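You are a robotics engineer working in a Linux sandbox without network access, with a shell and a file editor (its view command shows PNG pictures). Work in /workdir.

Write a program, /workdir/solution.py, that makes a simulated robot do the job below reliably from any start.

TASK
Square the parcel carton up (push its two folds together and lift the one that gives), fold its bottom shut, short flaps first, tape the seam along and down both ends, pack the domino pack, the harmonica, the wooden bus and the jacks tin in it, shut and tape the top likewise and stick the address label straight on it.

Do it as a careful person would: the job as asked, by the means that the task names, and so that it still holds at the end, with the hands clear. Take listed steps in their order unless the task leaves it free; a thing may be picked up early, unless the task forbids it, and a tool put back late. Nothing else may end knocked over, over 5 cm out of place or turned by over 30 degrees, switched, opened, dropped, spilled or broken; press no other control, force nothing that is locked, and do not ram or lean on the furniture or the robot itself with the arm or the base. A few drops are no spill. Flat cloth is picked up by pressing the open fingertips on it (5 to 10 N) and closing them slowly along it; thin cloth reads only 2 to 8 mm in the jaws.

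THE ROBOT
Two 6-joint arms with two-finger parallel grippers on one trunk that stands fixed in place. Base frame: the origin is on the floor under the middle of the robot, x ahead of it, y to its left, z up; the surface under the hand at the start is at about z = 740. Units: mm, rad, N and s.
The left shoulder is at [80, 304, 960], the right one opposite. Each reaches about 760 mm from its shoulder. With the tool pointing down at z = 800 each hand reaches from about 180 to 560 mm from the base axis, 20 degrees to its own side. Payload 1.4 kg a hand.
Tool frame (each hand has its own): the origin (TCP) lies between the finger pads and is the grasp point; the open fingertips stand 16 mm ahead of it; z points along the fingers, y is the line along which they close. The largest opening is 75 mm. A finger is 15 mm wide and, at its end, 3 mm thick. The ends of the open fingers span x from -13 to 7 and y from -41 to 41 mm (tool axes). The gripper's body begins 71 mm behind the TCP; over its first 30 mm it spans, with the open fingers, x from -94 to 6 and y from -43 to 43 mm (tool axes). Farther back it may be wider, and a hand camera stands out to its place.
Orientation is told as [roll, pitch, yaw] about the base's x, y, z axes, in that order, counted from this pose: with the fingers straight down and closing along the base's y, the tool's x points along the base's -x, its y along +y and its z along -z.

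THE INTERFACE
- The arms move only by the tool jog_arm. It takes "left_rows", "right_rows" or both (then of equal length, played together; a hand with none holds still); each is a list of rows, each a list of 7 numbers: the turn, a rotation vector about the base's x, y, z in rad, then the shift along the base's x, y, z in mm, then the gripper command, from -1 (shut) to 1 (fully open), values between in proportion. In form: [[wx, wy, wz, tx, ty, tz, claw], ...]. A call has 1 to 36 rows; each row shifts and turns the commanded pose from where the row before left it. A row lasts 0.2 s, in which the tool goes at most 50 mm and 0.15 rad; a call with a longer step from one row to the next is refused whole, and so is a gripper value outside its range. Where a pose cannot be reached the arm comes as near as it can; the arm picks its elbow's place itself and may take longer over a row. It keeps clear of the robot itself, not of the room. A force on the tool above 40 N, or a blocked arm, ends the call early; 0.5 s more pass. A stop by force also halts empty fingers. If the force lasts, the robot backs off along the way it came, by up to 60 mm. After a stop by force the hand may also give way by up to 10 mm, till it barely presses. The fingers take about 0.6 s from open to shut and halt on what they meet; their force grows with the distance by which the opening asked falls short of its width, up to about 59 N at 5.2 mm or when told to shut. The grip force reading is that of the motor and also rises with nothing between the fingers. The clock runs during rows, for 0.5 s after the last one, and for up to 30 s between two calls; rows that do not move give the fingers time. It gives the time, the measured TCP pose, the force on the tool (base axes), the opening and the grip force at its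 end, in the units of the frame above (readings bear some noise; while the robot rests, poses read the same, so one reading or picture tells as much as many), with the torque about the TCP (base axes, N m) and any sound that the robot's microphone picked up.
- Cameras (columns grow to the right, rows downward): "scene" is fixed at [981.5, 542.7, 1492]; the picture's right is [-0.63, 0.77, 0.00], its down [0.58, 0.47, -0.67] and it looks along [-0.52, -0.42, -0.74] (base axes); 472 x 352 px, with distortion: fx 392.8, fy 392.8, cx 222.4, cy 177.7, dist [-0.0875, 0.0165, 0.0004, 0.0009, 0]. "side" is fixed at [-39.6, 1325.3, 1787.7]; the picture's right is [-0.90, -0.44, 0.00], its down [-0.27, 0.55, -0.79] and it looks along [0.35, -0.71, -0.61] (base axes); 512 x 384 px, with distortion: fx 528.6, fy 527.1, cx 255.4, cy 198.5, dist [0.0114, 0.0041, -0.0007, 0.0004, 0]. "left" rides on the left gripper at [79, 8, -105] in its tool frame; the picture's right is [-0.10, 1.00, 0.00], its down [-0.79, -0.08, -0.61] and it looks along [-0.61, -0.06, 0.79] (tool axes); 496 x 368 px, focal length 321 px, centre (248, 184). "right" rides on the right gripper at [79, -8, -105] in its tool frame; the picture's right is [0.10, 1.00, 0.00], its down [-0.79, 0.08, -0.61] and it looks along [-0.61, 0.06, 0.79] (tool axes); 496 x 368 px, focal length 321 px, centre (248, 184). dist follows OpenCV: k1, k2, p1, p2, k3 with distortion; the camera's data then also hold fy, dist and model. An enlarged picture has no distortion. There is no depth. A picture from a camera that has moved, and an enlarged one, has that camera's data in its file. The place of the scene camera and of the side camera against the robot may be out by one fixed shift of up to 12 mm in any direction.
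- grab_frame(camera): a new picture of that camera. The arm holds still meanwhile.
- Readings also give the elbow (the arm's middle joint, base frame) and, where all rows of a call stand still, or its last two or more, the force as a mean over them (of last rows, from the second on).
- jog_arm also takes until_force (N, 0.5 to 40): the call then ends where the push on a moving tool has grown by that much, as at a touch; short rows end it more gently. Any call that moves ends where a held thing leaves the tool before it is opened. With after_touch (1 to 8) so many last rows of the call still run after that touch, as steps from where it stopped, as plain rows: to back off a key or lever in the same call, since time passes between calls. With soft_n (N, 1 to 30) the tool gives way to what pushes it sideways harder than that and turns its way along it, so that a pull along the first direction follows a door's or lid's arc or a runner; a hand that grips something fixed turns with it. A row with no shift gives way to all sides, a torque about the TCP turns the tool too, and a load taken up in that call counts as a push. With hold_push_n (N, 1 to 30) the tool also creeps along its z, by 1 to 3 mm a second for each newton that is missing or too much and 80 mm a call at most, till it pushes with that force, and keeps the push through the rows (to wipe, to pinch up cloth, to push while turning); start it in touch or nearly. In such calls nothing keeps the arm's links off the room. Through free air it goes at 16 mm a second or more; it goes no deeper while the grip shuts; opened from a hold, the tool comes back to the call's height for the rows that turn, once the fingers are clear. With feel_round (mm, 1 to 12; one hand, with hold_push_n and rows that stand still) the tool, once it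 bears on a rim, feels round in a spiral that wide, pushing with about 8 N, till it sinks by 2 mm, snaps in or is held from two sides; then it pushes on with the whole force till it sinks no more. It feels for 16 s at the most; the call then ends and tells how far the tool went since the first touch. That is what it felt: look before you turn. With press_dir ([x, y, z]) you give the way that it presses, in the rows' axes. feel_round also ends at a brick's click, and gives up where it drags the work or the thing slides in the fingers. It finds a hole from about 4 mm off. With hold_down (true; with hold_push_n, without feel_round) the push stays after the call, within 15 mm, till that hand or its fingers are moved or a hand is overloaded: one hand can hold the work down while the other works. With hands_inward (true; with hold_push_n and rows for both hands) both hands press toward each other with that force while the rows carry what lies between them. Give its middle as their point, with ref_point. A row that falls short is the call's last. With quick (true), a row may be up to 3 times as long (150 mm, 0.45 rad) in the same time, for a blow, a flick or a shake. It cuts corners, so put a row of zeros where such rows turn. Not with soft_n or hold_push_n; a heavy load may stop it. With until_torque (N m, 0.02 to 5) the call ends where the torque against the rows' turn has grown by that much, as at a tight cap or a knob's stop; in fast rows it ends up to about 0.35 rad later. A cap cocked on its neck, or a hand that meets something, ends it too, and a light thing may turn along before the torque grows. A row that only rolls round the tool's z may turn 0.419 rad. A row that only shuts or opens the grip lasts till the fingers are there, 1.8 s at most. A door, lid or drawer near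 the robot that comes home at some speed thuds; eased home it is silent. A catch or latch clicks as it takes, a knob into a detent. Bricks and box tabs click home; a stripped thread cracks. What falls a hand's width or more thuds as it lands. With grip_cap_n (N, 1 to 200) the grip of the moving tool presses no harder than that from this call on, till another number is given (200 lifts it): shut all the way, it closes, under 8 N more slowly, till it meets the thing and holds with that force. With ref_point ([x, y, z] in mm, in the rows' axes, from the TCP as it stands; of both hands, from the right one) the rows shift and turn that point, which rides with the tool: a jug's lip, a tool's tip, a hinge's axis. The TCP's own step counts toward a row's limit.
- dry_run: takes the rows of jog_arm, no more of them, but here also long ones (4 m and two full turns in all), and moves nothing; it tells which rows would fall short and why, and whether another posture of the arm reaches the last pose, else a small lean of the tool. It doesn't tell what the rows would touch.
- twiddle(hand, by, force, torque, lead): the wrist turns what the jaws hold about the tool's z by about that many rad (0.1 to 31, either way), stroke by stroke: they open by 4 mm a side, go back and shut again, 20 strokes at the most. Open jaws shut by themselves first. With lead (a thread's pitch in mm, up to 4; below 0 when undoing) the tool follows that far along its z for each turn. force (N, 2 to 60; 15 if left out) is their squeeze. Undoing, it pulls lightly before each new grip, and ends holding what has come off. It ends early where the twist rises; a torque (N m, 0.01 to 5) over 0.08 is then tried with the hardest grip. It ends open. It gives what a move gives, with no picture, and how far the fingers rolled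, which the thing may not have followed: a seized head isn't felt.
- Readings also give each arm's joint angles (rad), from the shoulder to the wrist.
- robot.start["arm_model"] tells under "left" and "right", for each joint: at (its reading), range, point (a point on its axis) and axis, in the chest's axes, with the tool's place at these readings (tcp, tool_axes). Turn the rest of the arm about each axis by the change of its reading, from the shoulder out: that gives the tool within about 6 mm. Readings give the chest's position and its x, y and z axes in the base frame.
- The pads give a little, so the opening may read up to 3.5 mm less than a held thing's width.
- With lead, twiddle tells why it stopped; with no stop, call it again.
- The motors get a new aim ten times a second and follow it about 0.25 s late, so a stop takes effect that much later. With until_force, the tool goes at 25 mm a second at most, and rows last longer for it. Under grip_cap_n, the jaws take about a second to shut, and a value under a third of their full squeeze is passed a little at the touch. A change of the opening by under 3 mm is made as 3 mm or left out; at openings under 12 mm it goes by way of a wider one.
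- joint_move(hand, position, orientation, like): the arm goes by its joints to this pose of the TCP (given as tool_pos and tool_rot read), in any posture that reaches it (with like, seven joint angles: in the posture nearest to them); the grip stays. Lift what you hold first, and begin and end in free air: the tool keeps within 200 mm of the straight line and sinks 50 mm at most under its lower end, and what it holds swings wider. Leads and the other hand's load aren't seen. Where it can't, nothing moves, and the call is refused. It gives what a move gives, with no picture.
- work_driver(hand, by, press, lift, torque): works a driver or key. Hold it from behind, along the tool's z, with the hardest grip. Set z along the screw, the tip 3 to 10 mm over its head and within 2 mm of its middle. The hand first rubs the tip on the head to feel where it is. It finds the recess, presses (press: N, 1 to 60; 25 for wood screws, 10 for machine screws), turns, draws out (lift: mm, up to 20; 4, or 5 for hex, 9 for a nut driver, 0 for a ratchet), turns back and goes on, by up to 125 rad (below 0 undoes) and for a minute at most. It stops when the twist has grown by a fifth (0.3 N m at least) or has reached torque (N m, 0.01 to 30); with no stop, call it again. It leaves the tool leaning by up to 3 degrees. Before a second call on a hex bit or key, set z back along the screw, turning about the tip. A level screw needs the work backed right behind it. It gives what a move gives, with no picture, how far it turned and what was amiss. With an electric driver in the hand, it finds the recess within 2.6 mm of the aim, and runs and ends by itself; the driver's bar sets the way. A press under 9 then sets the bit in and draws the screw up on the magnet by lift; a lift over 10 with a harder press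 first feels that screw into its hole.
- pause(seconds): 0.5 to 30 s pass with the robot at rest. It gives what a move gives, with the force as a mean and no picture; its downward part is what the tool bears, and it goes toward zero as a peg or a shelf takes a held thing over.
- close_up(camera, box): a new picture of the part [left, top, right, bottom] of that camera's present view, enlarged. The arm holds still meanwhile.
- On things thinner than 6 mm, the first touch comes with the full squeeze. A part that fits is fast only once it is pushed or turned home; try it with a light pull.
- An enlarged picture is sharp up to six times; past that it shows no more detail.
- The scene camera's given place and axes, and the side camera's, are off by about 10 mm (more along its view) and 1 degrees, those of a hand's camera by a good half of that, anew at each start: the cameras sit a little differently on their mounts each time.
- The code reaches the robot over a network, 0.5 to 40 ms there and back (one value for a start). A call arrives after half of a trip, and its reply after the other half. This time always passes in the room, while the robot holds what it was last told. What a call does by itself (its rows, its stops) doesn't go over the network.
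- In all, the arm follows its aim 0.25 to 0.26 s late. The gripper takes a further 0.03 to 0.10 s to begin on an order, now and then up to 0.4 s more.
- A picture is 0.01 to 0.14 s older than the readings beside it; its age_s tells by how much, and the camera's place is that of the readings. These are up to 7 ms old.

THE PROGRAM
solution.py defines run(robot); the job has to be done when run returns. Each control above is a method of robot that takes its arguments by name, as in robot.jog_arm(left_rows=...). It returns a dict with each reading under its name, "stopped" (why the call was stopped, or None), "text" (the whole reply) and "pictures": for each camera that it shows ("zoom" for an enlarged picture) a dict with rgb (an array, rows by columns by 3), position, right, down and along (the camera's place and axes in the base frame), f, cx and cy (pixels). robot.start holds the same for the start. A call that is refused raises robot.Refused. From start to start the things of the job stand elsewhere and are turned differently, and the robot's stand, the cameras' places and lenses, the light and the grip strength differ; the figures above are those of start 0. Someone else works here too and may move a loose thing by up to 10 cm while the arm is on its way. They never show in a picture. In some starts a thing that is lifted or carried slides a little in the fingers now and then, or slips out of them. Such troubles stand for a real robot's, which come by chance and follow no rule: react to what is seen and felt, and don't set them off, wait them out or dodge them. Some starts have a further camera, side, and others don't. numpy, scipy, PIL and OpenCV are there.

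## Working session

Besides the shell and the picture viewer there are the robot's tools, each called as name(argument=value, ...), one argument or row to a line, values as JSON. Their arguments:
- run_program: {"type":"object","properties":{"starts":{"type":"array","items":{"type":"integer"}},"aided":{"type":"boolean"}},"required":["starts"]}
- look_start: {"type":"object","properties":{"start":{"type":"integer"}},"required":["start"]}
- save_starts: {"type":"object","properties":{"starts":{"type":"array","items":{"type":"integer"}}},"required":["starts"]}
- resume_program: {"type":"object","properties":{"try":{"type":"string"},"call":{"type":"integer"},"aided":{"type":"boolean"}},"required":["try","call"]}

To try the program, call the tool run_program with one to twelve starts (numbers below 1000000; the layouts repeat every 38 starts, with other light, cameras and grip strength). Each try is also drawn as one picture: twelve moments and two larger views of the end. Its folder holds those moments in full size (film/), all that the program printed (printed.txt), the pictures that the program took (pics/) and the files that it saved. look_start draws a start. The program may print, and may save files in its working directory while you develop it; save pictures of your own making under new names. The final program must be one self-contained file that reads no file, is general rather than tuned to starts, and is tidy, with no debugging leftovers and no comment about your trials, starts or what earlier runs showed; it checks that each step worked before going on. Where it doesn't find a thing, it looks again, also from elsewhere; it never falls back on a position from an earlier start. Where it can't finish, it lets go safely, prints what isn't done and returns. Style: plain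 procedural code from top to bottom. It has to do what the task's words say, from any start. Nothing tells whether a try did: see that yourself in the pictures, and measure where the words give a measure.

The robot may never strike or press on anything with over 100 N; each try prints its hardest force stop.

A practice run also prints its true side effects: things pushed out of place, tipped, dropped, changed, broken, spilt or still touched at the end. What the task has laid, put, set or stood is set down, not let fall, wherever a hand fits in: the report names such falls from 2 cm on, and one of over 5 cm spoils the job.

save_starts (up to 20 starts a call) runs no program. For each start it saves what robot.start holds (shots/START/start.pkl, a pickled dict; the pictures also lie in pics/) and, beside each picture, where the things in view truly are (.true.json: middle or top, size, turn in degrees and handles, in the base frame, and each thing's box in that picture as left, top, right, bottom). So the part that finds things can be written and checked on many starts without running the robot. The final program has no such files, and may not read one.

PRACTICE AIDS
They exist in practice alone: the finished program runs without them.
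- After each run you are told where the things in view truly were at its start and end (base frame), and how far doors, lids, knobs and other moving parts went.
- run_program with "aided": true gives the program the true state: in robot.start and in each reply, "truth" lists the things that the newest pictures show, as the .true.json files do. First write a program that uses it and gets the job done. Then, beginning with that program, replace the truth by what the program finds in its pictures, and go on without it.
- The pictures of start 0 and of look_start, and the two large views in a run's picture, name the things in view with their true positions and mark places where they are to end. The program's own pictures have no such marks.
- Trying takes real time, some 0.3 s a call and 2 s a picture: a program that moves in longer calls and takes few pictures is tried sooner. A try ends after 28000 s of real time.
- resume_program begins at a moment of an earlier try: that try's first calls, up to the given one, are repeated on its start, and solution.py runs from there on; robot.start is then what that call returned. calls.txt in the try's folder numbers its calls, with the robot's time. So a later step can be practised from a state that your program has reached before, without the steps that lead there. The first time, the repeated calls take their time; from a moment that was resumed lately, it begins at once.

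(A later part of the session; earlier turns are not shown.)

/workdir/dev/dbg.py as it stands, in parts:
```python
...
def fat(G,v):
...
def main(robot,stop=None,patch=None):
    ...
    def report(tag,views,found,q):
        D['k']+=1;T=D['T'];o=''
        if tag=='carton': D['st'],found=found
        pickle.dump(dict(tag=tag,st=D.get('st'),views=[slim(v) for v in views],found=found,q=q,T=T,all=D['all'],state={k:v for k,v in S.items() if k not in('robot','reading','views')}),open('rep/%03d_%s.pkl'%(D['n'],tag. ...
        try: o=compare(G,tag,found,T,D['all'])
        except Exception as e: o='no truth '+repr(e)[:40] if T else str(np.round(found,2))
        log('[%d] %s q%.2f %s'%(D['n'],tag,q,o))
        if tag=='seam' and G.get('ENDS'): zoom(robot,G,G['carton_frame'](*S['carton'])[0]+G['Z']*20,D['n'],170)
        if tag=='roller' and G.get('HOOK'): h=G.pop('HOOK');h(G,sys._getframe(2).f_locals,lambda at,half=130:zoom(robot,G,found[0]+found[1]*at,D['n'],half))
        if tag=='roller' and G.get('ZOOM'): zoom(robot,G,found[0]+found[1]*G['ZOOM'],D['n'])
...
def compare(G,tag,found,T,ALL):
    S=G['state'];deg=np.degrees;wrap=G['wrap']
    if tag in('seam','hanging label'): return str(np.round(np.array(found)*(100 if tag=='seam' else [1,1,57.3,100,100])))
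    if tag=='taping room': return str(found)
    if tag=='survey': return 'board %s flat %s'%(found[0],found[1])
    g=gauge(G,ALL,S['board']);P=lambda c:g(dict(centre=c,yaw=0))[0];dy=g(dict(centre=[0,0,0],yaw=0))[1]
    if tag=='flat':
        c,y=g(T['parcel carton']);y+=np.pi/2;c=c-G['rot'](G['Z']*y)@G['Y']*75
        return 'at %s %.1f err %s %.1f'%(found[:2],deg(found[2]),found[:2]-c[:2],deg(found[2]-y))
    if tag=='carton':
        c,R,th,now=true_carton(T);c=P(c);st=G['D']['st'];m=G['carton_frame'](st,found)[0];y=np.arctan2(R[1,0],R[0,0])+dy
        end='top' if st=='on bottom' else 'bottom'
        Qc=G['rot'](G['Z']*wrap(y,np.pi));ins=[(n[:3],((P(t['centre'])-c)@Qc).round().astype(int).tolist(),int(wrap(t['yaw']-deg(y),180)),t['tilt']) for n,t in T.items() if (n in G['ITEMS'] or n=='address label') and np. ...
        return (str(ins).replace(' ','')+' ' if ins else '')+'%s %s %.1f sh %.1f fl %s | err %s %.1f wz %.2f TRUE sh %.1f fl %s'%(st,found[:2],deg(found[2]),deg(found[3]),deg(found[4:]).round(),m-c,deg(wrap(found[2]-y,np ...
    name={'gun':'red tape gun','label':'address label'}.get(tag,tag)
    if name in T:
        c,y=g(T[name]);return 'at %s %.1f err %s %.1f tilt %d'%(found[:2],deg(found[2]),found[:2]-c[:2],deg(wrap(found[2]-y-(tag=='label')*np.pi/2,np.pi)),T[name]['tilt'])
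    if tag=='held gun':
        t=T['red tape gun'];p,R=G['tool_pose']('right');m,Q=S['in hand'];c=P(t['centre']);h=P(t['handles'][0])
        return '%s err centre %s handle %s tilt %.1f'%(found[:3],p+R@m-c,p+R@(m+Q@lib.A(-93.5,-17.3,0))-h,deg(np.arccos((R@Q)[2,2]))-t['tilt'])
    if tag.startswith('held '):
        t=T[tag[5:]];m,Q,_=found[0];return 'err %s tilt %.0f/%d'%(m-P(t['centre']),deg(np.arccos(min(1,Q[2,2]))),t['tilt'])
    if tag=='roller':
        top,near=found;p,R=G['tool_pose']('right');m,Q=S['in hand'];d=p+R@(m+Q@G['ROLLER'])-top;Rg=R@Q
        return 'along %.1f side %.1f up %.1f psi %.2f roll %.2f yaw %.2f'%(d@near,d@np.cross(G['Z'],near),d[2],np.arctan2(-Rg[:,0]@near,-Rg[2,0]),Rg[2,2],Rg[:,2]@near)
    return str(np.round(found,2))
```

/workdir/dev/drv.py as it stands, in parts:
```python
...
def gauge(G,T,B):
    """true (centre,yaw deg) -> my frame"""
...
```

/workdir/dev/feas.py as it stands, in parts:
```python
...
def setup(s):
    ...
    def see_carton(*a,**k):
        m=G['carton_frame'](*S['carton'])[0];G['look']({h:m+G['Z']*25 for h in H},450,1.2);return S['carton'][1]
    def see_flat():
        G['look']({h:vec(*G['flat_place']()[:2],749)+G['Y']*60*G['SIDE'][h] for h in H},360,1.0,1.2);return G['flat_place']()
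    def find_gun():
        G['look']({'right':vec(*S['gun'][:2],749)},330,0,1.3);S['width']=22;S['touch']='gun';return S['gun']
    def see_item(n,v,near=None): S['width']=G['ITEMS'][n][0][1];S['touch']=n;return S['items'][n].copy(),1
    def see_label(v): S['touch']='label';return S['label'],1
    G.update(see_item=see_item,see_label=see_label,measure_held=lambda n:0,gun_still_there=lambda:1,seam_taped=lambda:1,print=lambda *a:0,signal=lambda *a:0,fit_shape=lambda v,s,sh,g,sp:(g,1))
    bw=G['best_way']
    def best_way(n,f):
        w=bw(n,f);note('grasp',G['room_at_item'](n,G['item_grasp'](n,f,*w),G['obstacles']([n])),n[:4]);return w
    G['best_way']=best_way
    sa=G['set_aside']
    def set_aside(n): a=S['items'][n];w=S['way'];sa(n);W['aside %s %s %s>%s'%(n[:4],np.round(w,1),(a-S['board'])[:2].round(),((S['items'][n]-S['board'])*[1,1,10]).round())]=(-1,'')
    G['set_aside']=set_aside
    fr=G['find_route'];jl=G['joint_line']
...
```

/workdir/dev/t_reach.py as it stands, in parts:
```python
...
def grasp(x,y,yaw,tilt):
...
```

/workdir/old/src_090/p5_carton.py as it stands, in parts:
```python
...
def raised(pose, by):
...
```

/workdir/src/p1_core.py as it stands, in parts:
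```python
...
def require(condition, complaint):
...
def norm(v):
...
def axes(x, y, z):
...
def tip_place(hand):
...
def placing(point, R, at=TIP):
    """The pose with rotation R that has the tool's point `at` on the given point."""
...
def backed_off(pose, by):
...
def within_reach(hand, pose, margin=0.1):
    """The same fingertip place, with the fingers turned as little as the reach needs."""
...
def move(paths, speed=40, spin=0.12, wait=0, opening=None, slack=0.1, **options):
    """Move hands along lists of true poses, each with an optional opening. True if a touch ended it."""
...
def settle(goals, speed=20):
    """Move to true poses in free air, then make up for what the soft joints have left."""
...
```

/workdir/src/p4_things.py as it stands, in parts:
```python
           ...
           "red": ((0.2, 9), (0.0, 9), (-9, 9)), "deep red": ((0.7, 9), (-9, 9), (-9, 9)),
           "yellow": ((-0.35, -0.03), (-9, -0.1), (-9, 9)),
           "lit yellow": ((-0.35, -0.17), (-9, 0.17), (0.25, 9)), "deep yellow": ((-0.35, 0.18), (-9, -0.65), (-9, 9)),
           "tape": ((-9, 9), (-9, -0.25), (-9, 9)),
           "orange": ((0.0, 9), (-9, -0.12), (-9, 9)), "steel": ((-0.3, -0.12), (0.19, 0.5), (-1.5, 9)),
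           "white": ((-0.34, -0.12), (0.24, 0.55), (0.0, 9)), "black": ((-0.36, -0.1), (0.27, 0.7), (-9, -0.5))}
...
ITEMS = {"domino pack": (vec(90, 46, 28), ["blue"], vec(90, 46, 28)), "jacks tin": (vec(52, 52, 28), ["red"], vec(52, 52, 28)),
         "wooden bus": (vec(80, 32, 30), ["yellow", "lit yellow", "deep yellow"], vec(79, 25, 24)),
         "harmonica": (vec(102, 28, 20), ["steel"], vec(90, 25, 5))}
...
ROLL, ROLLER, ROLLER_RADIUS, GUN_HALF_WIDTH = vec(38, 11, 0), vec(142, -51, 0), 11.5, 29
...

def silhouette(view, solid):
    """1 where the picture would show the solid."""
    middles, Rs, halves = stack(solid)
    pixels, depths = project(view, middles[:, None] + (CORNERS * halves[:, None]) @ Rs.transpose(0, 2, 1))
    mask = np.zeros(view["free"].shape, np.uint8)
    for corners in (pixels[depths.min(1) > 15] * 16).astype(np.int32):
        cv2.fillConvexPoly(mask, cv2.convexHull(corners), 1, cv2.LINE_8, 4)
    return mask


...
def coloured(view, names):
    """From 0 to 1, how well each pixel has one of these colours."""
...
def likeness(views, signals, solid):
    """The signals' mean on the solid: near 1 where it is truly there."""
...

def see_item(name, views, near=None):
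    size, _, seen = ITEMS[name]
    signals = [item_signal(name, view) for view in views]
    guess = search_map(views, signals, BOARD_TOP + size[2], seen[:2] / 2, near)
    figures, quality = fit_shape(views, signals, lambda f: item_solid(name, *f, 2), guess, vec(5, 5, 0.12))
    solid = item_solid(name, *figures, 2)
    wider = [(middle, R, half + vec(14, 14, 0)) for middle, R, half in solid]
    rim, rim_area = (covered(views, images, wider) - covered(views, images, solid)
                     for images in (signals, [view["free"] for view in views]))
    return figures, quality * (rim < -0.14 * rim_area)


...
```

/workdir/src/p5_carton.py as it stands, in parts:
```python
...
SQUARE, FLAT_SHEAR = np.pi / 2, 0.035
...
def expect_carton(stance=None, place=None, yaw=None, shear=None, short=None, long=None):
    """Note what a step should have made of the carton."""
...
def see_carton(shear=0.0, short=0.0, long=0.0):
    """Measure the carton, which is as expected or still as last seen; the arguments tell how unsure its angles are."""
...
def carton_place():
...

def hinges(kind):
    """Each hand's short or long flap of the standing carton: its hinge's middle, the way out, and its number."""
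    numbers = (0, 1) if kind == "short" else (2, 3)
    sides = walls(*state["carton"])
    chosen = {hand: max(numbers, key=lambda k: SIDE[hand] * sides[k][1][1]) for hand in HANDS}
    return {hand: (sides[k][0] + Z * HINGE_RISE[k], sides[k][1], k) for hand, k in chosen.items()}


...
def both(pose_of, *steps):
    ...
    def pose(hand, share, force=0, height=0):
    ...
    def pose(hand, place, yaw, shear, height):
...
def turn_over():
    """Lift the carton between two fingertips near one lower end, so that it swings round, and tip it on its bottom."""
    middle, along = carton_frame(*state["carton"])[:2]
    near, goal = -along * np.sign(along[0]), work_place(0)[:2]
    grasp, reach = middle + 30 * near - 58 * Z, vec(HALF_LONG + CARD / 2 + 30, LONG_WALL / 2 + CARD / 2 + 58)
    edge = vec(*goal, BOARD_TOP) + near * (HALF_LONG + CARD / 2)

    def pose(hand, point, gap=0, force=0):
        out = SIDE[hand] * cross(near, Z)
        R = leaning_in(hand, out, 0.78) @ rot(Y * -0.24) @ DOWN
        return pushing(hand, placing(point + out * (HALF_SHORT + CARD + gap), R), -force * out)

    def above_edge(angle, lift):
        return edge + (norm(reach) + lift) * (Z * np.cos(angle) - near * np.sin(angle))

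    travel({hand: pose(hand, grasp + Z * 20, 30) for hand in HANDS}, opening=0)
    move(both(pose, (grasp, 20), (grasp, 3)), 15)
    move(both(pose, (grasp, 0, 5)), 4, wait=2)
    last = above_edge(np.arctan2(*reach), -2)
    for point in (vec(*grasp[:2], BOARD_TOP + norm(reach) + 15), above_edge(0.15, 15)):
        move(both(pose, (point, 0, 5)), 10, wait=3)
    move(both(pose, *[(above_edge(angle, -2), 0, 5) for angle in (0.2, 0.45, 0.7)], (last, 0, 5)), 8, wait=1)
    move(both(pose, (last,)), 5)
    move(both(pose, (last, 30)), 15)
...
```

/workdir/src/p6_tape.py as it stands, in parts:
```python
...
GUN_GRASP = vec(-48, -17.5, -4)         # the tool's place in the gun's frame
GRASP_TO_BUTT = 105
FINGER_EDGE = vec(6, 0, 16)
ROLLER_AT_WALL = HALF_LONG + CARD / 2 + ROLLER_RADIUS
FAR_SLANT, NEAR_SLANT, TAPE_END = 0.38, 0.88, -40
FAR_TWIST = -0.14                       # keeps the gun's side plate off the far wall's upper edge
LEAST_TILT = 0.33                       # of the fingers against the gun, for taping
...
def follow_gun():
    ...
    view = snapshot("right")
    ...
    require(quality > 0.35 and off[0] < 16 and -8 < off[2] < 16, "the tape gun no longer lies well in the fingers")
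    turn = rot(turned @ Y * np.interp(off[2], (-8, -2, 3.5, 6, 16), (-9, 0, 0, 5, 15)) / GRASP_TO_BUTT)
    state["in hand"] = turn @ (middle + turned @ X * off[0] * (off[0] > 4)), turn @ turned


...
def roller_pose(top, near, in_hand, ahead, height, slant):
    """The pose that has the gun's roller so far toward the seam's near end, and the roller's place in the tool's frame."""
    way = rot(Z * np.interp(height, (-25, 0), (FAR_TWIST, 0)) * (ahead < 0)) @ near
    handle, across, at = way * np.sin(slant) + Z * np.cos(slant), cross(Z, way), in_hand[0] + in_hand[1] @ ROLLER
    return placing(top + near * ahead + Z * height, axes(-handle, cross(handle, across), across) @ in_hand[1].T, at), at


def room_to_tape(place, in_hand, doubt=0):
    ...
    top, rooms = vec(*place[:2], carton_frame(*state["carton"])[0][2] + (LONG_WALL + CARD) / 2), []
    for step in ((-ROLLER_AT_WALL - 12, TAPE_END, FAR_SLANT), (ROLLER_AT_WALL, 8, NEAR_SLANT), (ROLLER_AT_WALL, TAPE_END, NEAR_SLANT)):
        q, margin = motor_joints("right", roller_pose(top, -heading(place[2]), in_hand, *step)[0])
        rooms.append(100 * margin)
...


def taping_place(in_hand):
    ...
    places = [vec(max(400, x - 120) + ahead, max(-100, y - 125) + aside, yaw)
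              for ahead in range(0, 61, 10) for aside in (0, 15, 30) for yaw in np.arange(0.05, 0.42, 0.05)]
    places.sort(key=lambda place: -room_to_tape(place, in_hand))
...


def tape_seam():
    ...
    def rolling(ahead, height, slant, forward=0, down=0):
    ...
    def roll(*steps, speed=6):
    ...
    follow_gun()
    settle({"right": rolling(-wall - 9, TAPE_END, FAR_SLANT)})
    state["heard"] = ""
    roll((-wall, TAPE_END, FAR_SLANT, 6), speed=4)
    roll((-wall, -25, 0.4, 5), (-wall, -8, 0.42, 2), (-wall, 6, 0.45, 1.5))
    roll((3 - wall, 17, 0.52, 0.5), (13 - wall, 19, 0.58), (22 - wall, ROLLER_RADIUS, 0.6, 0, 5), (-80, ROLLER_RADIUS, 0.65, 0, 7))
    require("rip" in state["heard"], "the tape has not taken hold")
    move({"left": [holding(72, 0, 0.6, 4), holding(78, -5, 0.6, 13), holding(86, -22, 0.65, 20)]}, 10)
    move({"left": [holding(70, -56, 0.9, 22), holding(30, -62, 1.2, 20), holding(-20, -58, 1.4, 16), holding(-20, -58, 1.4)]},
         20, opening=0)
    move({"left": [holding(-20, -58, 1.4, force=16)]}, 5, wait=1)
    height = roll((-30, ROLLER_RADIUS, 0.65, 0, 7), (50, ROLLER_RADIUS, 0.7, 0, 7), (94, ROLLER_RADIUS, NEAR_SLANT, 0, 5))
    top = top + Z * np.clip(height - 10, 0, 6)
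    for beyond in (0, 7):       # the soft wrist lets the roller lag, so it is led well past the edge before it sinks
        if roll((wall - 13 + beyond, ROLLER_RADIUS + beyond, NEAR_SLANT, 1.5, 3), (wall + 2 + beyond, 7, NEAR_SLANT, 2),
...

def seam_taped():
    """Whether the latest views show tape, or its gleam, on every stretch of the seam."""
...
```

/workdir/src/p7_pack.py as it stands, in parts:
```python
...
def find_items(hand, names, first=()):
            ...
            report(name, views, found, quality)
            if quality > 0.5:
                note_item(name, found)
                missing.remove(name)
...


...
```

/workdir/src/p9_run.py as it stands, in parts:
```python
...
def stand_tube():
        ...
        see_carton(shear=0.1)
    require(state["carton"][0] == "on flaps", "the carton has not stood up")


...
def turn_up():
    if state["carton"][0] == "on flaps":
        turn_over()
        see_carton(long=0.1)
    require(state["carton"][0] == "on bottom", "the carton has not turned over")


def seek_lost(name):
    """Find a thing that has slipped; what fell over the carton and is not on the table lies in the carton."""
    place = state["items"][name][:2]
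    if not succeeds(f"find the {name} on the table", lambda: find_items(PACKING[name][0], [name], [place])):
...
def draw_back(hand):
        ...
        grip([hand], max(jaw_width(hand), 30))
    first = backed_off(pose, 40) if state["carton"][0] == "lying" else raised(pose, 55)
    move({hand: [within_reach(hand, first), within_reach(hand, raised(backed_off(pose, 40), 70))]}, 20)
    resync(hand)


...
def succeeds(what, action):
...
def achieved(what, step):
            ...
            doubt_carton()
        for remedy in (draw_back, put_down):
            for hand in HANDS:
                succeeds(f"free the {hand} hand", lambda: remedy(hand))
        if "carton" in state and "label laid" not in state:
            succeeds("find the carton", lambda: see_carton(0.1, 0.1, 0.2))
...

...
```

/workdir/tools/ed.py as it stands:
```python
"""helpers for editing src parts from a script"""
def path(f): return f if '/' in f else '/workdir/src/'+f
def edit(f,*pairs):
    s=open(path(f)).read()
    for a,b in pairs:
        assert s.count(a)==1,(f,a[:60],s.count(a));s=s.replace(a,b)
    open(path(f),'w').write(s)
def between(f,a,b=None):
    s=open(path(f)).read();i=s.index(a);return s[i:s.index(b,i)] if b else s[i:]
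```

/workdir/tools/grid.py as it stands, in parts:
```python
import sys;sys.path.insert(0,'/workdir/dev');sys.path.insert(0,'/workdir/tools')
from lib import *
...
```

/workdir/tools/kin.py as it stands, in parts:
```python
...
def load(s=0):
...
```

View /workdir/v/a.png

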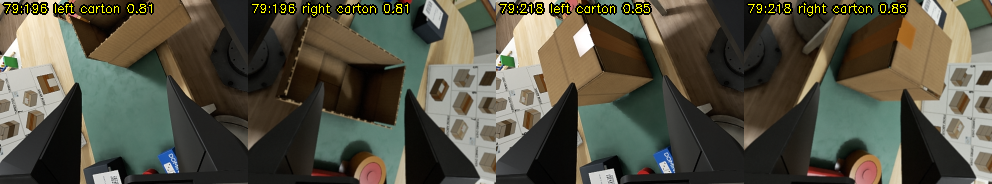

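```bash
cd /workdir; python3 - <<'E'
import sys;sys.path.insert(0,'tools')
from ed import edit
edit('src/p4_things.py',("""           "yellow": ((-0.35, -0.03), (-9, -0.1), (-9, 9)),
""","""           "yellow": ((-0.35, -0.03), (-9, -0.1), (-9, 9)), "pale yellow": ((-0.35, -0.08), (-9, 0.05), (0.25, 9)),
"""),('["yellow", "lit yellow", "deep yellow"]','["yellow", "pale yellow", "lit yellow", "deep yellow"]'))
edit('src/p7_pack.py',("if quality > 0.5:\n                note_item","if quality > max(0.53 - 0.03 * len(views), 0.38):\n                note_item"))
edit('src/p6_tape.py',
("FAR_SLANT, NEAR_SLANT, TAPE_END = 0.38, 0.88, -40","FAR_SLANT, NEAR_SLANT, TAPE_END = 0.35, 0.88, -42"),
("FAR_TWIST = -0.14  ","FAR_TWIST = -0.2   "),
("""    way = rot(Z * np.interp(height, (-25, 0), (FAR_TWIST, 0)) * (ahead < 0)) @ near
""","""    twist = np.interp(height, (-25, 0), (FAR_TWIST, 0)) * (ahead < 0)
    way, spot = rot(Z * twist) @ near, top + near * (ahead + TAPE_HALF_WIDTH * twist) + Z * height
"""),
("placing(top + near * ahead + Z * height, axes(-handle","placing(spot, axes(-handle"),
("GRASP_TO_BUTT = 105\n","GRASP_TO_BUTT, TAPE_HALF_WIDTH = 105, 24\n"),
("(-8, -2, 3.5, 6, 16), (-9, 0, 0, 5, 15)","(-8, -2, 3.5, 7, 16), (-7, 0, 0, 3.5, 13)"),
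("""    settle({"right": rolling(-wall - 9, TAPE_END, FAR_SLANT)})
    state["heard"] = ""
    roll((-wall, TAPE_END, FAR_SLANT, 6), speed=4)
    roll((-wall, -25, 0.4, 5), (-wall, -8, 0.42, 2), (-wall, 6, 0.45, 1.5))
    roll((3 - wall, 17, 0.52, 0.5), (13 - wall, 19, 0.58), (22 - wall, ROLLER_RADIUS, 0.6, 0, 5), (-80, ROLLER_RADIUS, 0.65, 0, 7))
    require("rip" in state["heard"], "the tape has not taken hold")
""","""    state["heard"] = ""
    for aside, slant, force in ((0, FAR_SLANT, 5), (0, FAR_SLANT - 0.05, 7), (9, FAR_SLANT, 6), (-18, FAR_SLANT, 6)):
        top = top + across * aside
        settle({"right": rolling(-wall - 9, TAPE_END, slant)})
        roll((-wall, TAPE_END, slant, force), (-wall, TAPE_END + 12, slant, force), speed=4)
        if "rip" in state["heard"]:
            break
        roll((-wall - 12, TAPE_END + 12, slant))
    require("rip" in state["heard"], "the tape has not taken hold")
    roll((-wall, -20, 0.37, 4), (-wall, -8, 0.42, 2), (-wall, 6, 0.45, 1.5))
    roll((3 - wall, 17, 0.52, 0.5), (13 - wall, 19, 0.58), (22 - wall, ROLLER_RADIUS, 0.6, 0, 5), (-80, ROLLER_RADIUS, 0.65, 0, 7))
"""))
E
cat > /tmp/it2.py <<'E'
import sys,glob,pickle,re,os;sys.path.insert(0,'/workdir/dev')
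from dbg import *
from multiprocessing import Pool
G=load()
def one(f):
    R=pickle.load(open(f,'rb'));G['state'].update(R['state']);t=R['tag'];S=G['state']
    if t not in R['T']: return None
    views=[fat(G,v) for v in R['views']];g=gauge(G,R['all'],S['board']);c,y=g(R['T'][t]);near=S['items'][t] if t in S['items'] and len(views)==1 else None
    fd,q=G['see_item'](t,views,near);return f[14:-15].replace('/rep/',':'),len(views),round(R['q'],2),round(np.linalg.norm(R['found'][:2]-c[:2])),round(q,2),round(np.linalg.norm(fd[:2]-c[:2]))
A=[o for o in Pool(2).map(one,sorted(glob.glob('/workdir/runs/09[467]_*/rep/*wooden_bus.pkl'))) if o]
print(len(A),np.percentile([a[2:] for a in A],[0,10,50,90,100],axis=0).round(2).tolist())
for a in A:
    if a[4]<.5 or a[4]<a[2]-.1 or a[5]>a[3]+2: print(a)
E
OMP_NUM_THREADS=1 timeout 550 python3 /tmp/it2.py
```

```text
207 [[0.29, 0.0, 0.53, 0.0], [0.32, 1.0, 0.63, 1.0], [0.82, 3.0, 0.87, 3.0], [0.9, 16.0, 0.91, 5.0], [0.93, 44.0, 0.94, 9.0]]
```

```bash
cd /workdir; cat > /tmp/st.py <<'E'
import sys,glob,pickle,re,os;sys.path.insert(0,'/workdir/dev')
from dbg import *
from multiprocessing import Pool
G=load();out=[]
def one(f):
    R=pickle.load(open(f,'rb'));G['state'].update(R['state']);S=G['state'];fd=R['found']
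    if R['q']<.55 or R['st']=='lying': return
    closed=R['st']=='on flaps' and fd[6:].min()>1.2;opn=R['st']=='on bottom' and abs(fd[4:]).max()<.3 and len(S['items'])==4
    if not(closed or opn): return
    S['views']=[fat(G,v) for v in R['views']];S['carton']=('on flaps',np.r_[fd[:4],[1.57]*4]);o=[]
    G['report']=lambda t,v,sh,q:o.extend(sh);G['seam_taped']()
    top=G['carton_frame'](*S['carton'])[0]+G['Z']*46;Q=G['rot'](G['Z']*fd[2]);d=[]
    for v in S['views']:
        m=G['silhouette'](v,[(top,Q,np.array([100,65,.1]))])*v['free']>.5;d.append((v['tints'][m][:,2]<-1).mean())
    return closed,round(min(o),2),round(np.mean(o),2),round(np.mean(d),2),f[14:-11].replace('/rep/',':')
A=[o for o in Pool(2).map(one,sorted(glob.glob('/workdir/runs/09[467]_*/rep/*_carton.pkl'))) if o]
for c in(True,False):
    B=np.array([a[1:4] for a in A if a[0]==c]);print(c,len(B),np.percentile(B,[0,5,25,50,75,95,100],axis=0).round(2).T.tolist())
print([a for a in A if a[0] and a[1]<.15]);print([a for a in A if not a[0] and a[1]>.1][:8])
E
OMP_NUM_THREADS=1 timeout 550 python3 /tmp/st.py
```

```text
True 35 [[-0.54, -0.53, 0.56, 0.62, 0.63, 0.63, 0.63], [-0.43, -0.4, 0.6, 0.64, 0.65, 0.65, 0.66], [0.0, 0.0, 0.0, 0.0, 0.0, 0.18, 0.59]]
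False 33 [[-0.67, -0.67, -0.58, -0.33, -0.04, 0.09, 0.21], [-0.39, -0.28, -0.18, 0.13, 0.25, 0.34, 0.38], [0.45, 0.49, 0.53, 0.57, 0.59, 0.63, 0.68]]
[(np.True_, -0.53, np.float64(-0.42), np.float64(0.01), '096_start95:189'), (np.True_, -0.53, np.float64(-0.43), np.float64(0.01), '096_start95:239'), (np.True_, -0.54, np.float64(-0.39), np.float64(0.0), '096_start95:289'), (np.True_, -0.12, np.float64(0.17), np.float64(0.59), '097_start79:196'), (np.True_, -0.12, np.float64(0.15), np.float64(0.59), '097_start79:206')]
[(False, 0.12, np.float64(0.35), np.float64(0.6), '096_start94:191'), (False, 0.21, np.float64(0.38), np.float64(0.59), '097_start94:191')]
```

```bash
cd /workdir; cat > /tmp/to.py <<'E'
import re,glob,numpy as np
for f in sorted(glob.glob('/workdir/runs/09[467]_start*/log.txt')):
    L=open(f).read().split('\n')
    for i,l in enumerate(L):
        if l.startswith('===') and 'carton over' in l:
            o=[]
            for x in L[i+1:i+14]:
                m=re.findall(r'[lr] \[(.*?)\] F\[(.*?)\] w(\S+)',x)
                if len(m)==2 and m[0][2]=='0.0':
                    a,b=[np.array(k[0].split(),float) for k in m];o.append((round(np.linalg.norm(a-b)),round(a[2])))
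            print(f[14:-8],[g for g,z in o[-6:-2]],end=' ; ')
E
python3 /tmp/to.py
```

```text
094_start77 [154, 154, 156, 152] ; 094_start79 [155, 140, 137, 126] ; 094_start80 [155, 156, 157, 154] ; 094_start81 [153, 154, 154, 152] ; 094_start82 [155, 155, 155, 154] ; 094_start85 [154, 154, 156, 153] ; 094_start86 [157, 156, 156, 154] ; 094_start87 [155, 156, 157, 154] ; 094_start89 [154, 155, 155, 154] ; 094_start90 [154, 155, 155, 154] ; 094_start91 [156, 156, 156, 154] ; 096_start76 [153, 156, 155, 153] ; 096_start79 [156, 156, 138, 124] ; 096_start86 [155, 155, 156, 154] ; 096_start90 [153, 155, 155, 152] ; 096_start92 [156, 156, 157, 155] ; 096_start94 [153, 154, 155, 153] ; 096_start96 [154, 154, 155, 153] ; 096_start97 [155, 156, 157, 155] ; 096_start98 [154, 153, 153, 152] ; 096_start99 [157, 157, 158, 155] ; 097_start102 [154, 142, 139, 130] ; 097_start103 [155, 155, 155, 154] ; 097_start104 [155, 155, 156, 154] ; 097_start76 [155, 155, 156, 153] ; 097_start79 [155, 140, 139, 129] ; 097_start93 [154, 155, 155, 152] ; 097_start94 [154, 155, 154, 153] ; 097_start95 [157, 158, 158, 156] ; 097_start99 [156, 157, 157, 156] ; 
```

```bash
cd /workdir; for r in 097_start102 096_start79 094_start79 097_start104; do echo $r; grep -B2 -A11 '=== .*turn the carton over' runs/$r/log.txt | grep -v 'w7[45]\|seam' | cut -c1-150; done
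```

```text
097_start102
[170] carton q0.83 on flaps [420.2 -65.8] 13.2 sh 90.0 fl [90. 90. 88. 84.] | err [3.2 1.2 0.1] -1.8 wz -1.00 TRUE sh 87.4 fl [93, 93, 90, 90]
=== [170] turn the carton over  t=493 real=679 cpu=34
  [171] lr l [400.  53. 902.] F[-0.  1.  2.] w0.0 r [ 426. -218.  927.] F[-2. -0. -2.] w0.0 
  [172] lr l [366.  37. 833.] F[1. 0. 2.] w0.0 r [ 417. -180.  832.] F[ 2. -1.  0.] w0.0 
  [173] lr l [370.   8. 813.] F[-2.  1.  1.] w0.0 r [ 409. -154.  812.] F[ 1. -1. -0.] w0.0 
  [174] lr l [374.   1. 817.] F[-2.  6.  1.] w0.0 r [ 407. -149.  814.] F[ 3. -5.  0.] w0.0 
  [175] lr l [376.  -3. 950.] F[ 0.  0. -1.] w0.0 r [ 405. -142.  947.] F[ 1. -1.  0.] w0.0 
  [176] lr l [326.  48. 952.] F[ 2. -1.  0.] w0.0 r [350. -89. 949.] F[2. 0. 1.] w0.0 
  [177] lr l [432.  74. 862.] F[-1. -0.  0.] w0.0 r [453. -52. 886.] F[-4. -4. 20.] w0.0 
  [178] lr l [429.  82. 855.] F[-2.  1.  1.] w0.0 r [455. -55. 886.] F[-4. -1. 20.] w0.0 
  [179] lr l [424. 113. 852.] F[ 2.  0. -1.] w0.0 r [469. -89. 878.] F[-4. -4. 19.] w0.0 
[182] carton q0.85 on bottom [ 392.5 -131.8] 6.4 sh 90.0 fl [ 0.  0.  0. -1.] | err [-0.5 -3.6 -0.1] 0.3 wz 1.00 TRUE sh 87.4 fl [1, -1, -2, 1]
096_start79
[182] carton q0.83 on flaps [417.6 -78.4] 10.9 sh 90.0 fl [90. 90. 84. 82.] | err [2.8 3.  0.1] -1.6 wz -1.00 TRUE sh 87.4 fl [93, 93, 90, 90]
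=== [182] turn the carton over  t=526 real=635 cpu=37
  [183] lr l [384.  83. 900.] F[0. 0. 2.] w0.0 r [ 414. -225.  931.] F[-1.  0.  0.] w0.0 
  [184] lr l [368.  25. 834.] F[ 1.  0. -0.] w0.0 r [ 407. -192.  834.] F[-0.  0.  1.] w0.0 
  [185] lr l [372.  -3. 813.] F[-1.  0.  1.] w0.0 r [ 404. -165.  811.] F[ 1. -1. -1.] w0.0 
  [186] lr l [374.  -9. 816.] F[-1.  6.  2.] w0.0 r [ 403. -162.  813.] F[ 0. -6. -0.] w0.0 
  [187] lr l [374.  -8. 942.] F[-0.  4. -1.] w0.0 r [ 403. -161.  941.] F[-0. -4. -1.] w0.0 
  [188] lr l [328.  52. 952.] F[2. 0. 0.] w0.0 r [347. -85. 947.] F[ 1.  0. -0.] w0.0 
  [189] lr l [434.  74. 864.] F[-1.  0.  0.] w0.0 r [428. -42. 908.] F[-9. -0. 24.] w0.0 
  [190] lr l [434.  82. 856.] F[ 1. -1.  1.] w0.0 r [429. -46. 907.] F[-9. -0. 25.] w0.0 
  [191] lr l [429. 112. 854.] F[ 2. -0. -0.] w0.0 r [438. -75. 907.] F[-10.  -4.  26.] w0.0 
[194] carton q0.87 on bottom [375.3 -46.7] -9.9 sh 90.0 fl [ 0.  0. -1. -1.] | err [-0.3  0.  -0.1] 0.1 wz 1.00 TRUE sh 87.4 fl [1, 0, 0, 1]
094_start79
[203] carton q0.83 on flaps [414.1 -81.2] 12.5 sh 86.0 fl [88. 87. 74. 85.] | err [1.8 1.2 0.1] -0.3 wz -1.00 TRUE sh 87.5 fl [93, 93, 90, 90]
=== [203] turn the carton over  t=583 real=748 cpu=37
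  [204] lr l [380.  81. 898.] F[-0.  0.  1.] w0.0 r [ 377. -218.  939.] F[ 0. -0.  1.] w0.0 
  [205] lr l [362.  21. 835.] F[-0.  0.  1.] w0.0 r [ 410. -198.  832.] F[-1. -1.  1.] w0.0 
  [206] lr l [365.  -8. 814.] F[-0.  0.  1.] w0.0 r [ 402. -168.  812.] F[ 2. -1. -1.] w0.0 
  [207] lr l [368. -13. 816.] F[-3.  8.  3.] w0.0 r [ 401. -164.  812.] F[ 0. -6. -0.] w0.0 
  [208] lr l [371. -19. 952.] F[-0. -0. -2.] w0.0 r [ 395. -157.  947.] F[ 2.  0. -0.] w0.0 
  [209] lr l [326.  48. 953.] F[ 1. -1. -0.] w0.0 r [348. -87. 948.] F[ 2. -0. -0.] w0.0 
  [210] lr l [432.  74. 863.] F[-2.  0.  1.] w0.0 r [450. -48. 891.] F[-5. -0. 22.] w0.0 
  [211] lr l [430.  81. 855.] F[-0.  0. -0.] w0.0 r [452. -51. 891.] F[-5.  3. 24.] w0.0 
  [212] lr l [425. 112. 853.] F[ 2. -1. -2.] w0.0 r [464. -82. 890.] F[-4. -2. 24.] w0.0 
[215] carton q0.82 on bottom [ 397.1 -122.1] 1.0 sh 86.0 fl [ 0.  0. -1. -2.] | err [-11.5   0.1  -0.2] 0.2 wz 1.00 TRUE sh 87.5 fl [1, -1, -2, 0]
097_start104
[168] carton q0.81 on flaps [400.7 -71. ] 17.2 sh 90.0 fl [90. 90. 80. 80.] | err [-0.1  1.1  0.2] -1.2 wz -1.00 TRUE sh 87.4 fl [93, 93, 90, 90]
=== [168] turn the carton over  t=502 real=676 cpu=33
  [169] lr l [365.  90. 902.] F[ 1. -0.  1.] w0.0 r [ 409. -230.  935.] F[0. 0. 1.] w0.0 
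  [170] lr l [341.  28. 834.] F[ 0. -0.  1.] w0.0 r [ 403. -187.  833.] F[-0. -1.  1.] w0.0 
  [171] lr l [346.  -2. 812.] F[0. 0. 1.] w0.0 r [ 396. -159.  810.] F[ 2.  0. -1.] w0.0 
  [172] lr l [349.  -6. 815.] F[-5. 10.  4.] w0.0 r [ 394. -154.  812.] F[ 2. -8.  1.] w0.0 
  [173] lr l [349.  -6. 943.] F[-3.  6. -2.] w0.0 r [ 394. -154.  940.] F[ 2. -6. -2.] w0.0 
  [174] lr l [319.  49. 941.] F[-0.  4. -1.] w0.0 r [ 364. -100.  938.] F[ 3. -6.  0.] w0.0 
  [175] lr l [422.  82. 854.] F[-3.  5.  1.] w0.0 r [468. -65. 855.] F[-1. -5.  2.] w0.0 
  [176] lr l [422.  84. 853.] F[-2.  1. -0.] w0.0 r [471. -67. 854.] F[-2. -0. -0.] w0.0 
  [177] lr l [416. 113. 852.] F[ 2. -2. -0.] w0.0 r [481. -94. 852.] F[-2.  0.  1.] w0.0 
```

```bash
cd /workdir; python3 - <<'E'
import sys;sys.path.insert(0,'tools')
from ed import edit
edit('src/p4_things.py',("""           "tape": ((-9, 9), (-9, -0.25), (-9, 9)),
""","""           "tape": ((-9, 9), (-9, -0.25), (-9, 9)), "dark": ((-9, 9), (-9, 9), (-9, -1)),
"""))
edit('src/p5_carton.py',("""    last = above_edge(np.arctan2(*reach), -2)
    for point in (vec(*grasp[:2], BOARD_TOP + norm(reach) + 15), above_edge(0.15, 15)):
        move(both(pose, (point, 0, 5)), 10, wait=3)
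""","""    last, span = above_edge(np.arctan2(*reach), -2), norm(tip_place("left") - tip_place("right"))
    for point in (vec(*grasp[:2], BOARD_TOP + norm(reach) + 15), above_edge(0.15, 15)):
        move(both(pose, (point, 0, 5)), 10, wait=3)
        if norm(tip_place("left") - tip_place("right")) < span - 8:
            print("The carton has slipped from the fingertips.")
            move(both(pose, (point + Z * 20, 30)), 15)
            expect_carton("on bottom", (point + grasp)[:2] / 2, short=0, long=0)
            return
"""),
("""def hinges(kind):""","""def carton_gapes():
    \"\"\"Whether the latest views look into the standing carton's dark inside.\"\"\"
    x, y, yaw = carton_place()
    dark = [coloured(view, ["dark"]) * view["free"] for view in state["views"]]
    return likeness(state["views"], dark, [(vec(x, y, BOARD_TOP + LONG_WALL + FLAP), rot(Z * yaw), vec(100, 65, 0.1))]) > 0.2


def hinges(kind):"""))
edit('src/p9_run.py',("""    if state["carton"][0] == "on flaps":
        turn_over()
        see_carton(long=0.1)
    require(state["carton"][0] == "on bottom", "the carton has not turned over")
""","""    if state["carton"][0] == "on flaps":
        turn_over()
    see_carton(long=0.1)
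    if carton_gapes() != (state["carton"][0] == "on bottom"):        # both ways up it has the same outline
        stance, fold = ("on bottom", 0) if carton_gapes() else ("on flaps", SQUARE)
        expect_carton(stance, short=fold, long=fold)
        state["seen"] = state["carton"]
    require(state["carton"][0] == "on bottom", "the carton has not turned over")
"""),
("""    first = backed_off(pose, 40) if state["carton"][0] == "lying" else raised(pose, 55)
    move({hand: [within_reach(hand, first), within_reach(hand, raised(backed_off(pose, 40), 70))]}, 20)
""","""    rise = 55 + 70 * (state["holding"][hand] == "gun" and pose[0][2] > BOARD_TOP + 150)
    first = backed_off(pose, 40) if state["carton"][0] == "lying" else raised(pose, rise)
    move({hand: [within_reach(hand, first), within_reach(hand, raised(backed_off(pose, 40), rise + 15))]}, 20)
"""),
("""        for remedy in (draw_back, put_down):
            for hand in HANDS:
                succeeds(f"free the {hand} hand", lambda: remedy(hand))
""","""        for remedy, hands in ((draw_back, HANDS[::-1]), (put_down, HANDS)):
            for hand in hands:
                succeeds(f"free the {hand} hand", lambda: remedy(hand))
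"""))
edit('dev/feas.py',("seam_taped=lambda:1,","seam_taped=lambda:1,carton_gapes=lambda:1,"))
E
cat > /tmp/st2.py <<'E'
exec(open('/tmp/st.py').read().split("    S['views']")[0]+"""    S['views']=[fat(G,v) for v in R['views']];S['carton']=(R['st'],fd);lk=G['likeness'];o=[]
    G['likeness']=lambda *a:o.append(lk(*a)) or 0;G['carton_gapes']();G['likeness']=lk
    return bool(closed),round(o[0],2)
A=[o for o in Pool(2).map(one,sorted(glob.glob('/workdir/runs/09[3467]_*/rep/*_carton.pkl'))) if o]
for c in(True,False): print(c,sorted(a[1] for a in A if a[0]==c))
""")
E
OMP_NUM_THREADS=1 timeout 250 python3 /tmp/st2.py; cd dev; OMP_NUM_THREADS=1 timeout 320 python3 feas.py 0 3 7 14 33 19 29 30
```

```text
True [0.0, 0.0, 0.0, 0.0, 0.0, 0.0, 0.0, 0.0, 0.0, 0.0, 0.0, 0.0, 0.0, 0.0, 0.0, 0.0, 0.0, 0.0, 0.0, 0.0, 0.0, 0.0, 0.0, 0.0, 0.0, 0.0, 0.0, 0.0, 0.0, 0.0, 0.0, 0.0, 0.0, 0.0, 0.0, 0.0, 0.0, 0.0, 0.0, 0.0, 0.0, 0.0, 0.0, 0.0, 0.01, 0.01, 0.16, 0.55, 0.57]
False [0.45, 0.48, 0.48, 0.49, 0.5, 0.5, 0.5, 0.5, 0.51, 0.52, 0.53, 0.53, 0.55, 0.55, 0.56, 0.57, 0.57, 0.57, 0.57, 0.57, 0.57, 0.58, 0.58, 0.58, 0.58, 0.58, 0.58, 0.59, 0.59, 0.59, 0.59, 0.6, 0.6, 0.61, 0.62, 0.62, 0.63, 0.64, 0.67]
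0 [518.  73.] | n for taping: ik 0r3 | s long flaps: room 2r:gun:travel_joints849.0
3 [506.  -6.]
7 [507.  94.] | n for taping: ik -0r3 | s long flaps: room -0r:gun:travel_joints849.0
14 [351.  45.]
   FAIL tape the bottom: the right hand cannot reach [ 528.  -58. 1098.] @tape_seam
33 [541.  23.]
19 [ 456. -111.]
29 [401. -73.]
30 [455.  30.]
```

```bash
cd /workdir; python3 - <<'E'
import sys;sys.path.insert(0,'tools')
from ed import edit
edit('src/p5_carton.py',("vec(100, 65, 0.1))]) > 0.2","vec(100, 65, 0.1))]) > 0.3"))
edit('src/p6_tape.py',("""    for step in ((-ROLLER_AT_WALL - 12, TAPE_END, FAR_SLANT), (ROLLER_AT_WALL, 8, NEAR_SLANT), (ROLLER_AT_WALL, TAPE_END, NEAR_SLANT)):
""","""    far, near = -ROLLER_AT_WALL - 12, ROLLER_AT_WALL
    for step in ((far, 35, 0.6), (far, 0, 0.5), (far, TAPE_END, FAR_SLANT), (near, 8, NEAR_SLANT), (near, TAPE_END, NEAR_SLANT)):
"""))
E
cat > /tmp/sl.py <<'E'
import sys;sys.path.insert(0,'/workdir/dev')
from feas import *
def det(G,S,p,ih):
    vec=G['vec'];top=vec(*p[:2],G['carton_frame'](*S['carton'])[0][2]+(G['LONG_WALL']+G['CARD'])/2);w=G['ROLLER_AT_WALL'];o=''
    for step in((-w-12,35,.6),(-w-12,0,.5),(-w,6,.45),(-w,-8,.42),(-w-12,G['TAPE_END'],G['FAR_SLANT']),(-w-9,G['TAPE_END'],.3),(w,8,.88),(w,-40,.88)):
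        q,m=G['motor_joints']('right',G['roller_pose'](top,-G['heading'](p[2]),ih,*step)[0]);d=np.minimum(q-G['JOINT_LOW'],G['JOINT_HIGH']-q)
        o+=' %3.0f%s'%(100*m,'J%d'%(d.argmin()+1) if d.min()<m+.01 else 'st')
    return o+' own %3.0f'%(G['own_room']('right',q,G['arm_balls']('right',q,G['hand_balls']('right',22)))+10)
def f(s):
    G,S,W,T=setup(s);o='%2d %s'%(s,S['board'][:2].round());tilt=G['gun_tilt'](G['handy_place'](S['gun']));ih=G['gun_in_hand'](tilt);o+=' tilt %.2f'%tilt
    for st in('on flaps','on bottom'):
        S['carton']=(st,np.r_[400,0,0,1.57,0,0,0,0]);o+='\n  '
        p=G['taping_place'](ih);o+=' %3.0f(%.0f,%4.0f,%.2f)'%(G['room_to_tape'](p,ih,12),*p)+det(G,S,p,ih)
    return o
from multiprocessing import Pool
for o in Pool(2).imap(f,[0,3,7,14,33]): print(o,flush=True)
E
OMP_NUM_THREADS=1 timeout 500 python3 /tmp/sl.py
```

```text
 0 [518.  73.] tilt 0.80
    21(410, -52,0.35)  46J4  36J4  22J4  34J4  28J6  28J6  55J5  42J3 own  71
    14(440, -52,0.40)  61J4  48st  36J4  46st  36J6  31st  43J3  26J3 own  44
 3 [506.  -6.] tilt 0.80
    21(420, -70,0.30)  47J4  37J4  23J4  35J4  28J6  28J6  54J4  41J3 own  70
    18(460, -85,0.35)  55J4  39st  25st  38st  39J6  21st  45J5  33J3 own  35
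 7 [507.  94.] tilt 0.80
    20(400, -31,0.40)  46J4  36J4  21J4  33J4  27J6  28J6  57J5  41J3 own  75
    11(440, -31,0.40)  60J6  45st  32st  43st  31J6  26st  37J3  21J3 own  59
14 [351.  45.] tilt 0.45
     9(410, -50,0.30)  38J5  39J5  32J4  42J5  18J6  18J6  27J5  27J5 own  64
     8(460, -65,0.25)  37J5  38J5  36st  41J5  20J6  19J6  28J5  24J3 own  40
33 [541.  23.] tilt 0.80
    21(421, -70,0.30)  46J4  37J4  23J4  35J4  28J6  28J6  55J4  42J3 own  71
    17(471,-100,0.30)  56J4  38st  24st  37st  38J6  20st  46J5  31J3 own  40
```

```bash
cd /workdir; python3 - <<'E'
import sys;sys.path.insert(0,'tools')
from ed import edit
edit('src/p6_tape.py',("""    far, near = -ROLLER_AT_WALL - 12, ROLLER_AT_WALL
    for step in ((far, 35, 0.6), (far, 0, 0.5), (far, TAPE_END, FAR_SLANT), (near, 8, NEAR_SLANT), (near, TAPE_END, NEAR_SLANT)):
""","""    wall = ROLLER_AT_WALL
    for step in ((-wall - 12, TAPE_END, FAR_SLANT), (-wall, 6, 0.45), (wall, 8, NEAR_SLANT), (wall, TAPE_END, NEAR_SLANT)):
"""),("for yaw in np.arange(0.05, 0.42, 0.05)]","for yaw in np.arange(0.05, 0.37, 0.05)]"))
E
cd dev; OMP_NUM_THREADS=1 timeout 570 python3 feas.py $(seq 0 18) | grep '|\|FAIL' -B0
```

```text
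0 [518.  73.] | n for taping: ik 0r3 | s long flaps: room 2r:gun:travel_joints849.0
--
3 [506.  -6.] | s long flaps: room -0r:gun:travel_joints849.0
4 [455.  30.] | s long flaps: room -0r:gun:travel_joints849.0
5 [488.  37.] | s long flaps: room -0r:gun:travel_joints849.0
6 [511.  28.] | s long flaps: room 2r:gun:travel_joints849.0
7 [507.  94.] | n for taping: ik -0r3 | s long flaps: room -0r:gun:travel_joints849.0
--
10 [467.  84.] | n for taping: ik 2r3 | s long flaps: room -1r:gun:travel_joints849.0
11 [455. -81.] | ar the board: ik 2l3
--
13 [505.  30.] | s long flaps: room -0r:gun:travel_joints849.0
14 [351.  45.] | tape the top: room 1r:beyon:tape_seam1000.0
15 [508.  79.] | s long flaps: room -0r:gun:travel_joints849.0
16 [505. -70.] | e wooden bus: ik 2r3
```

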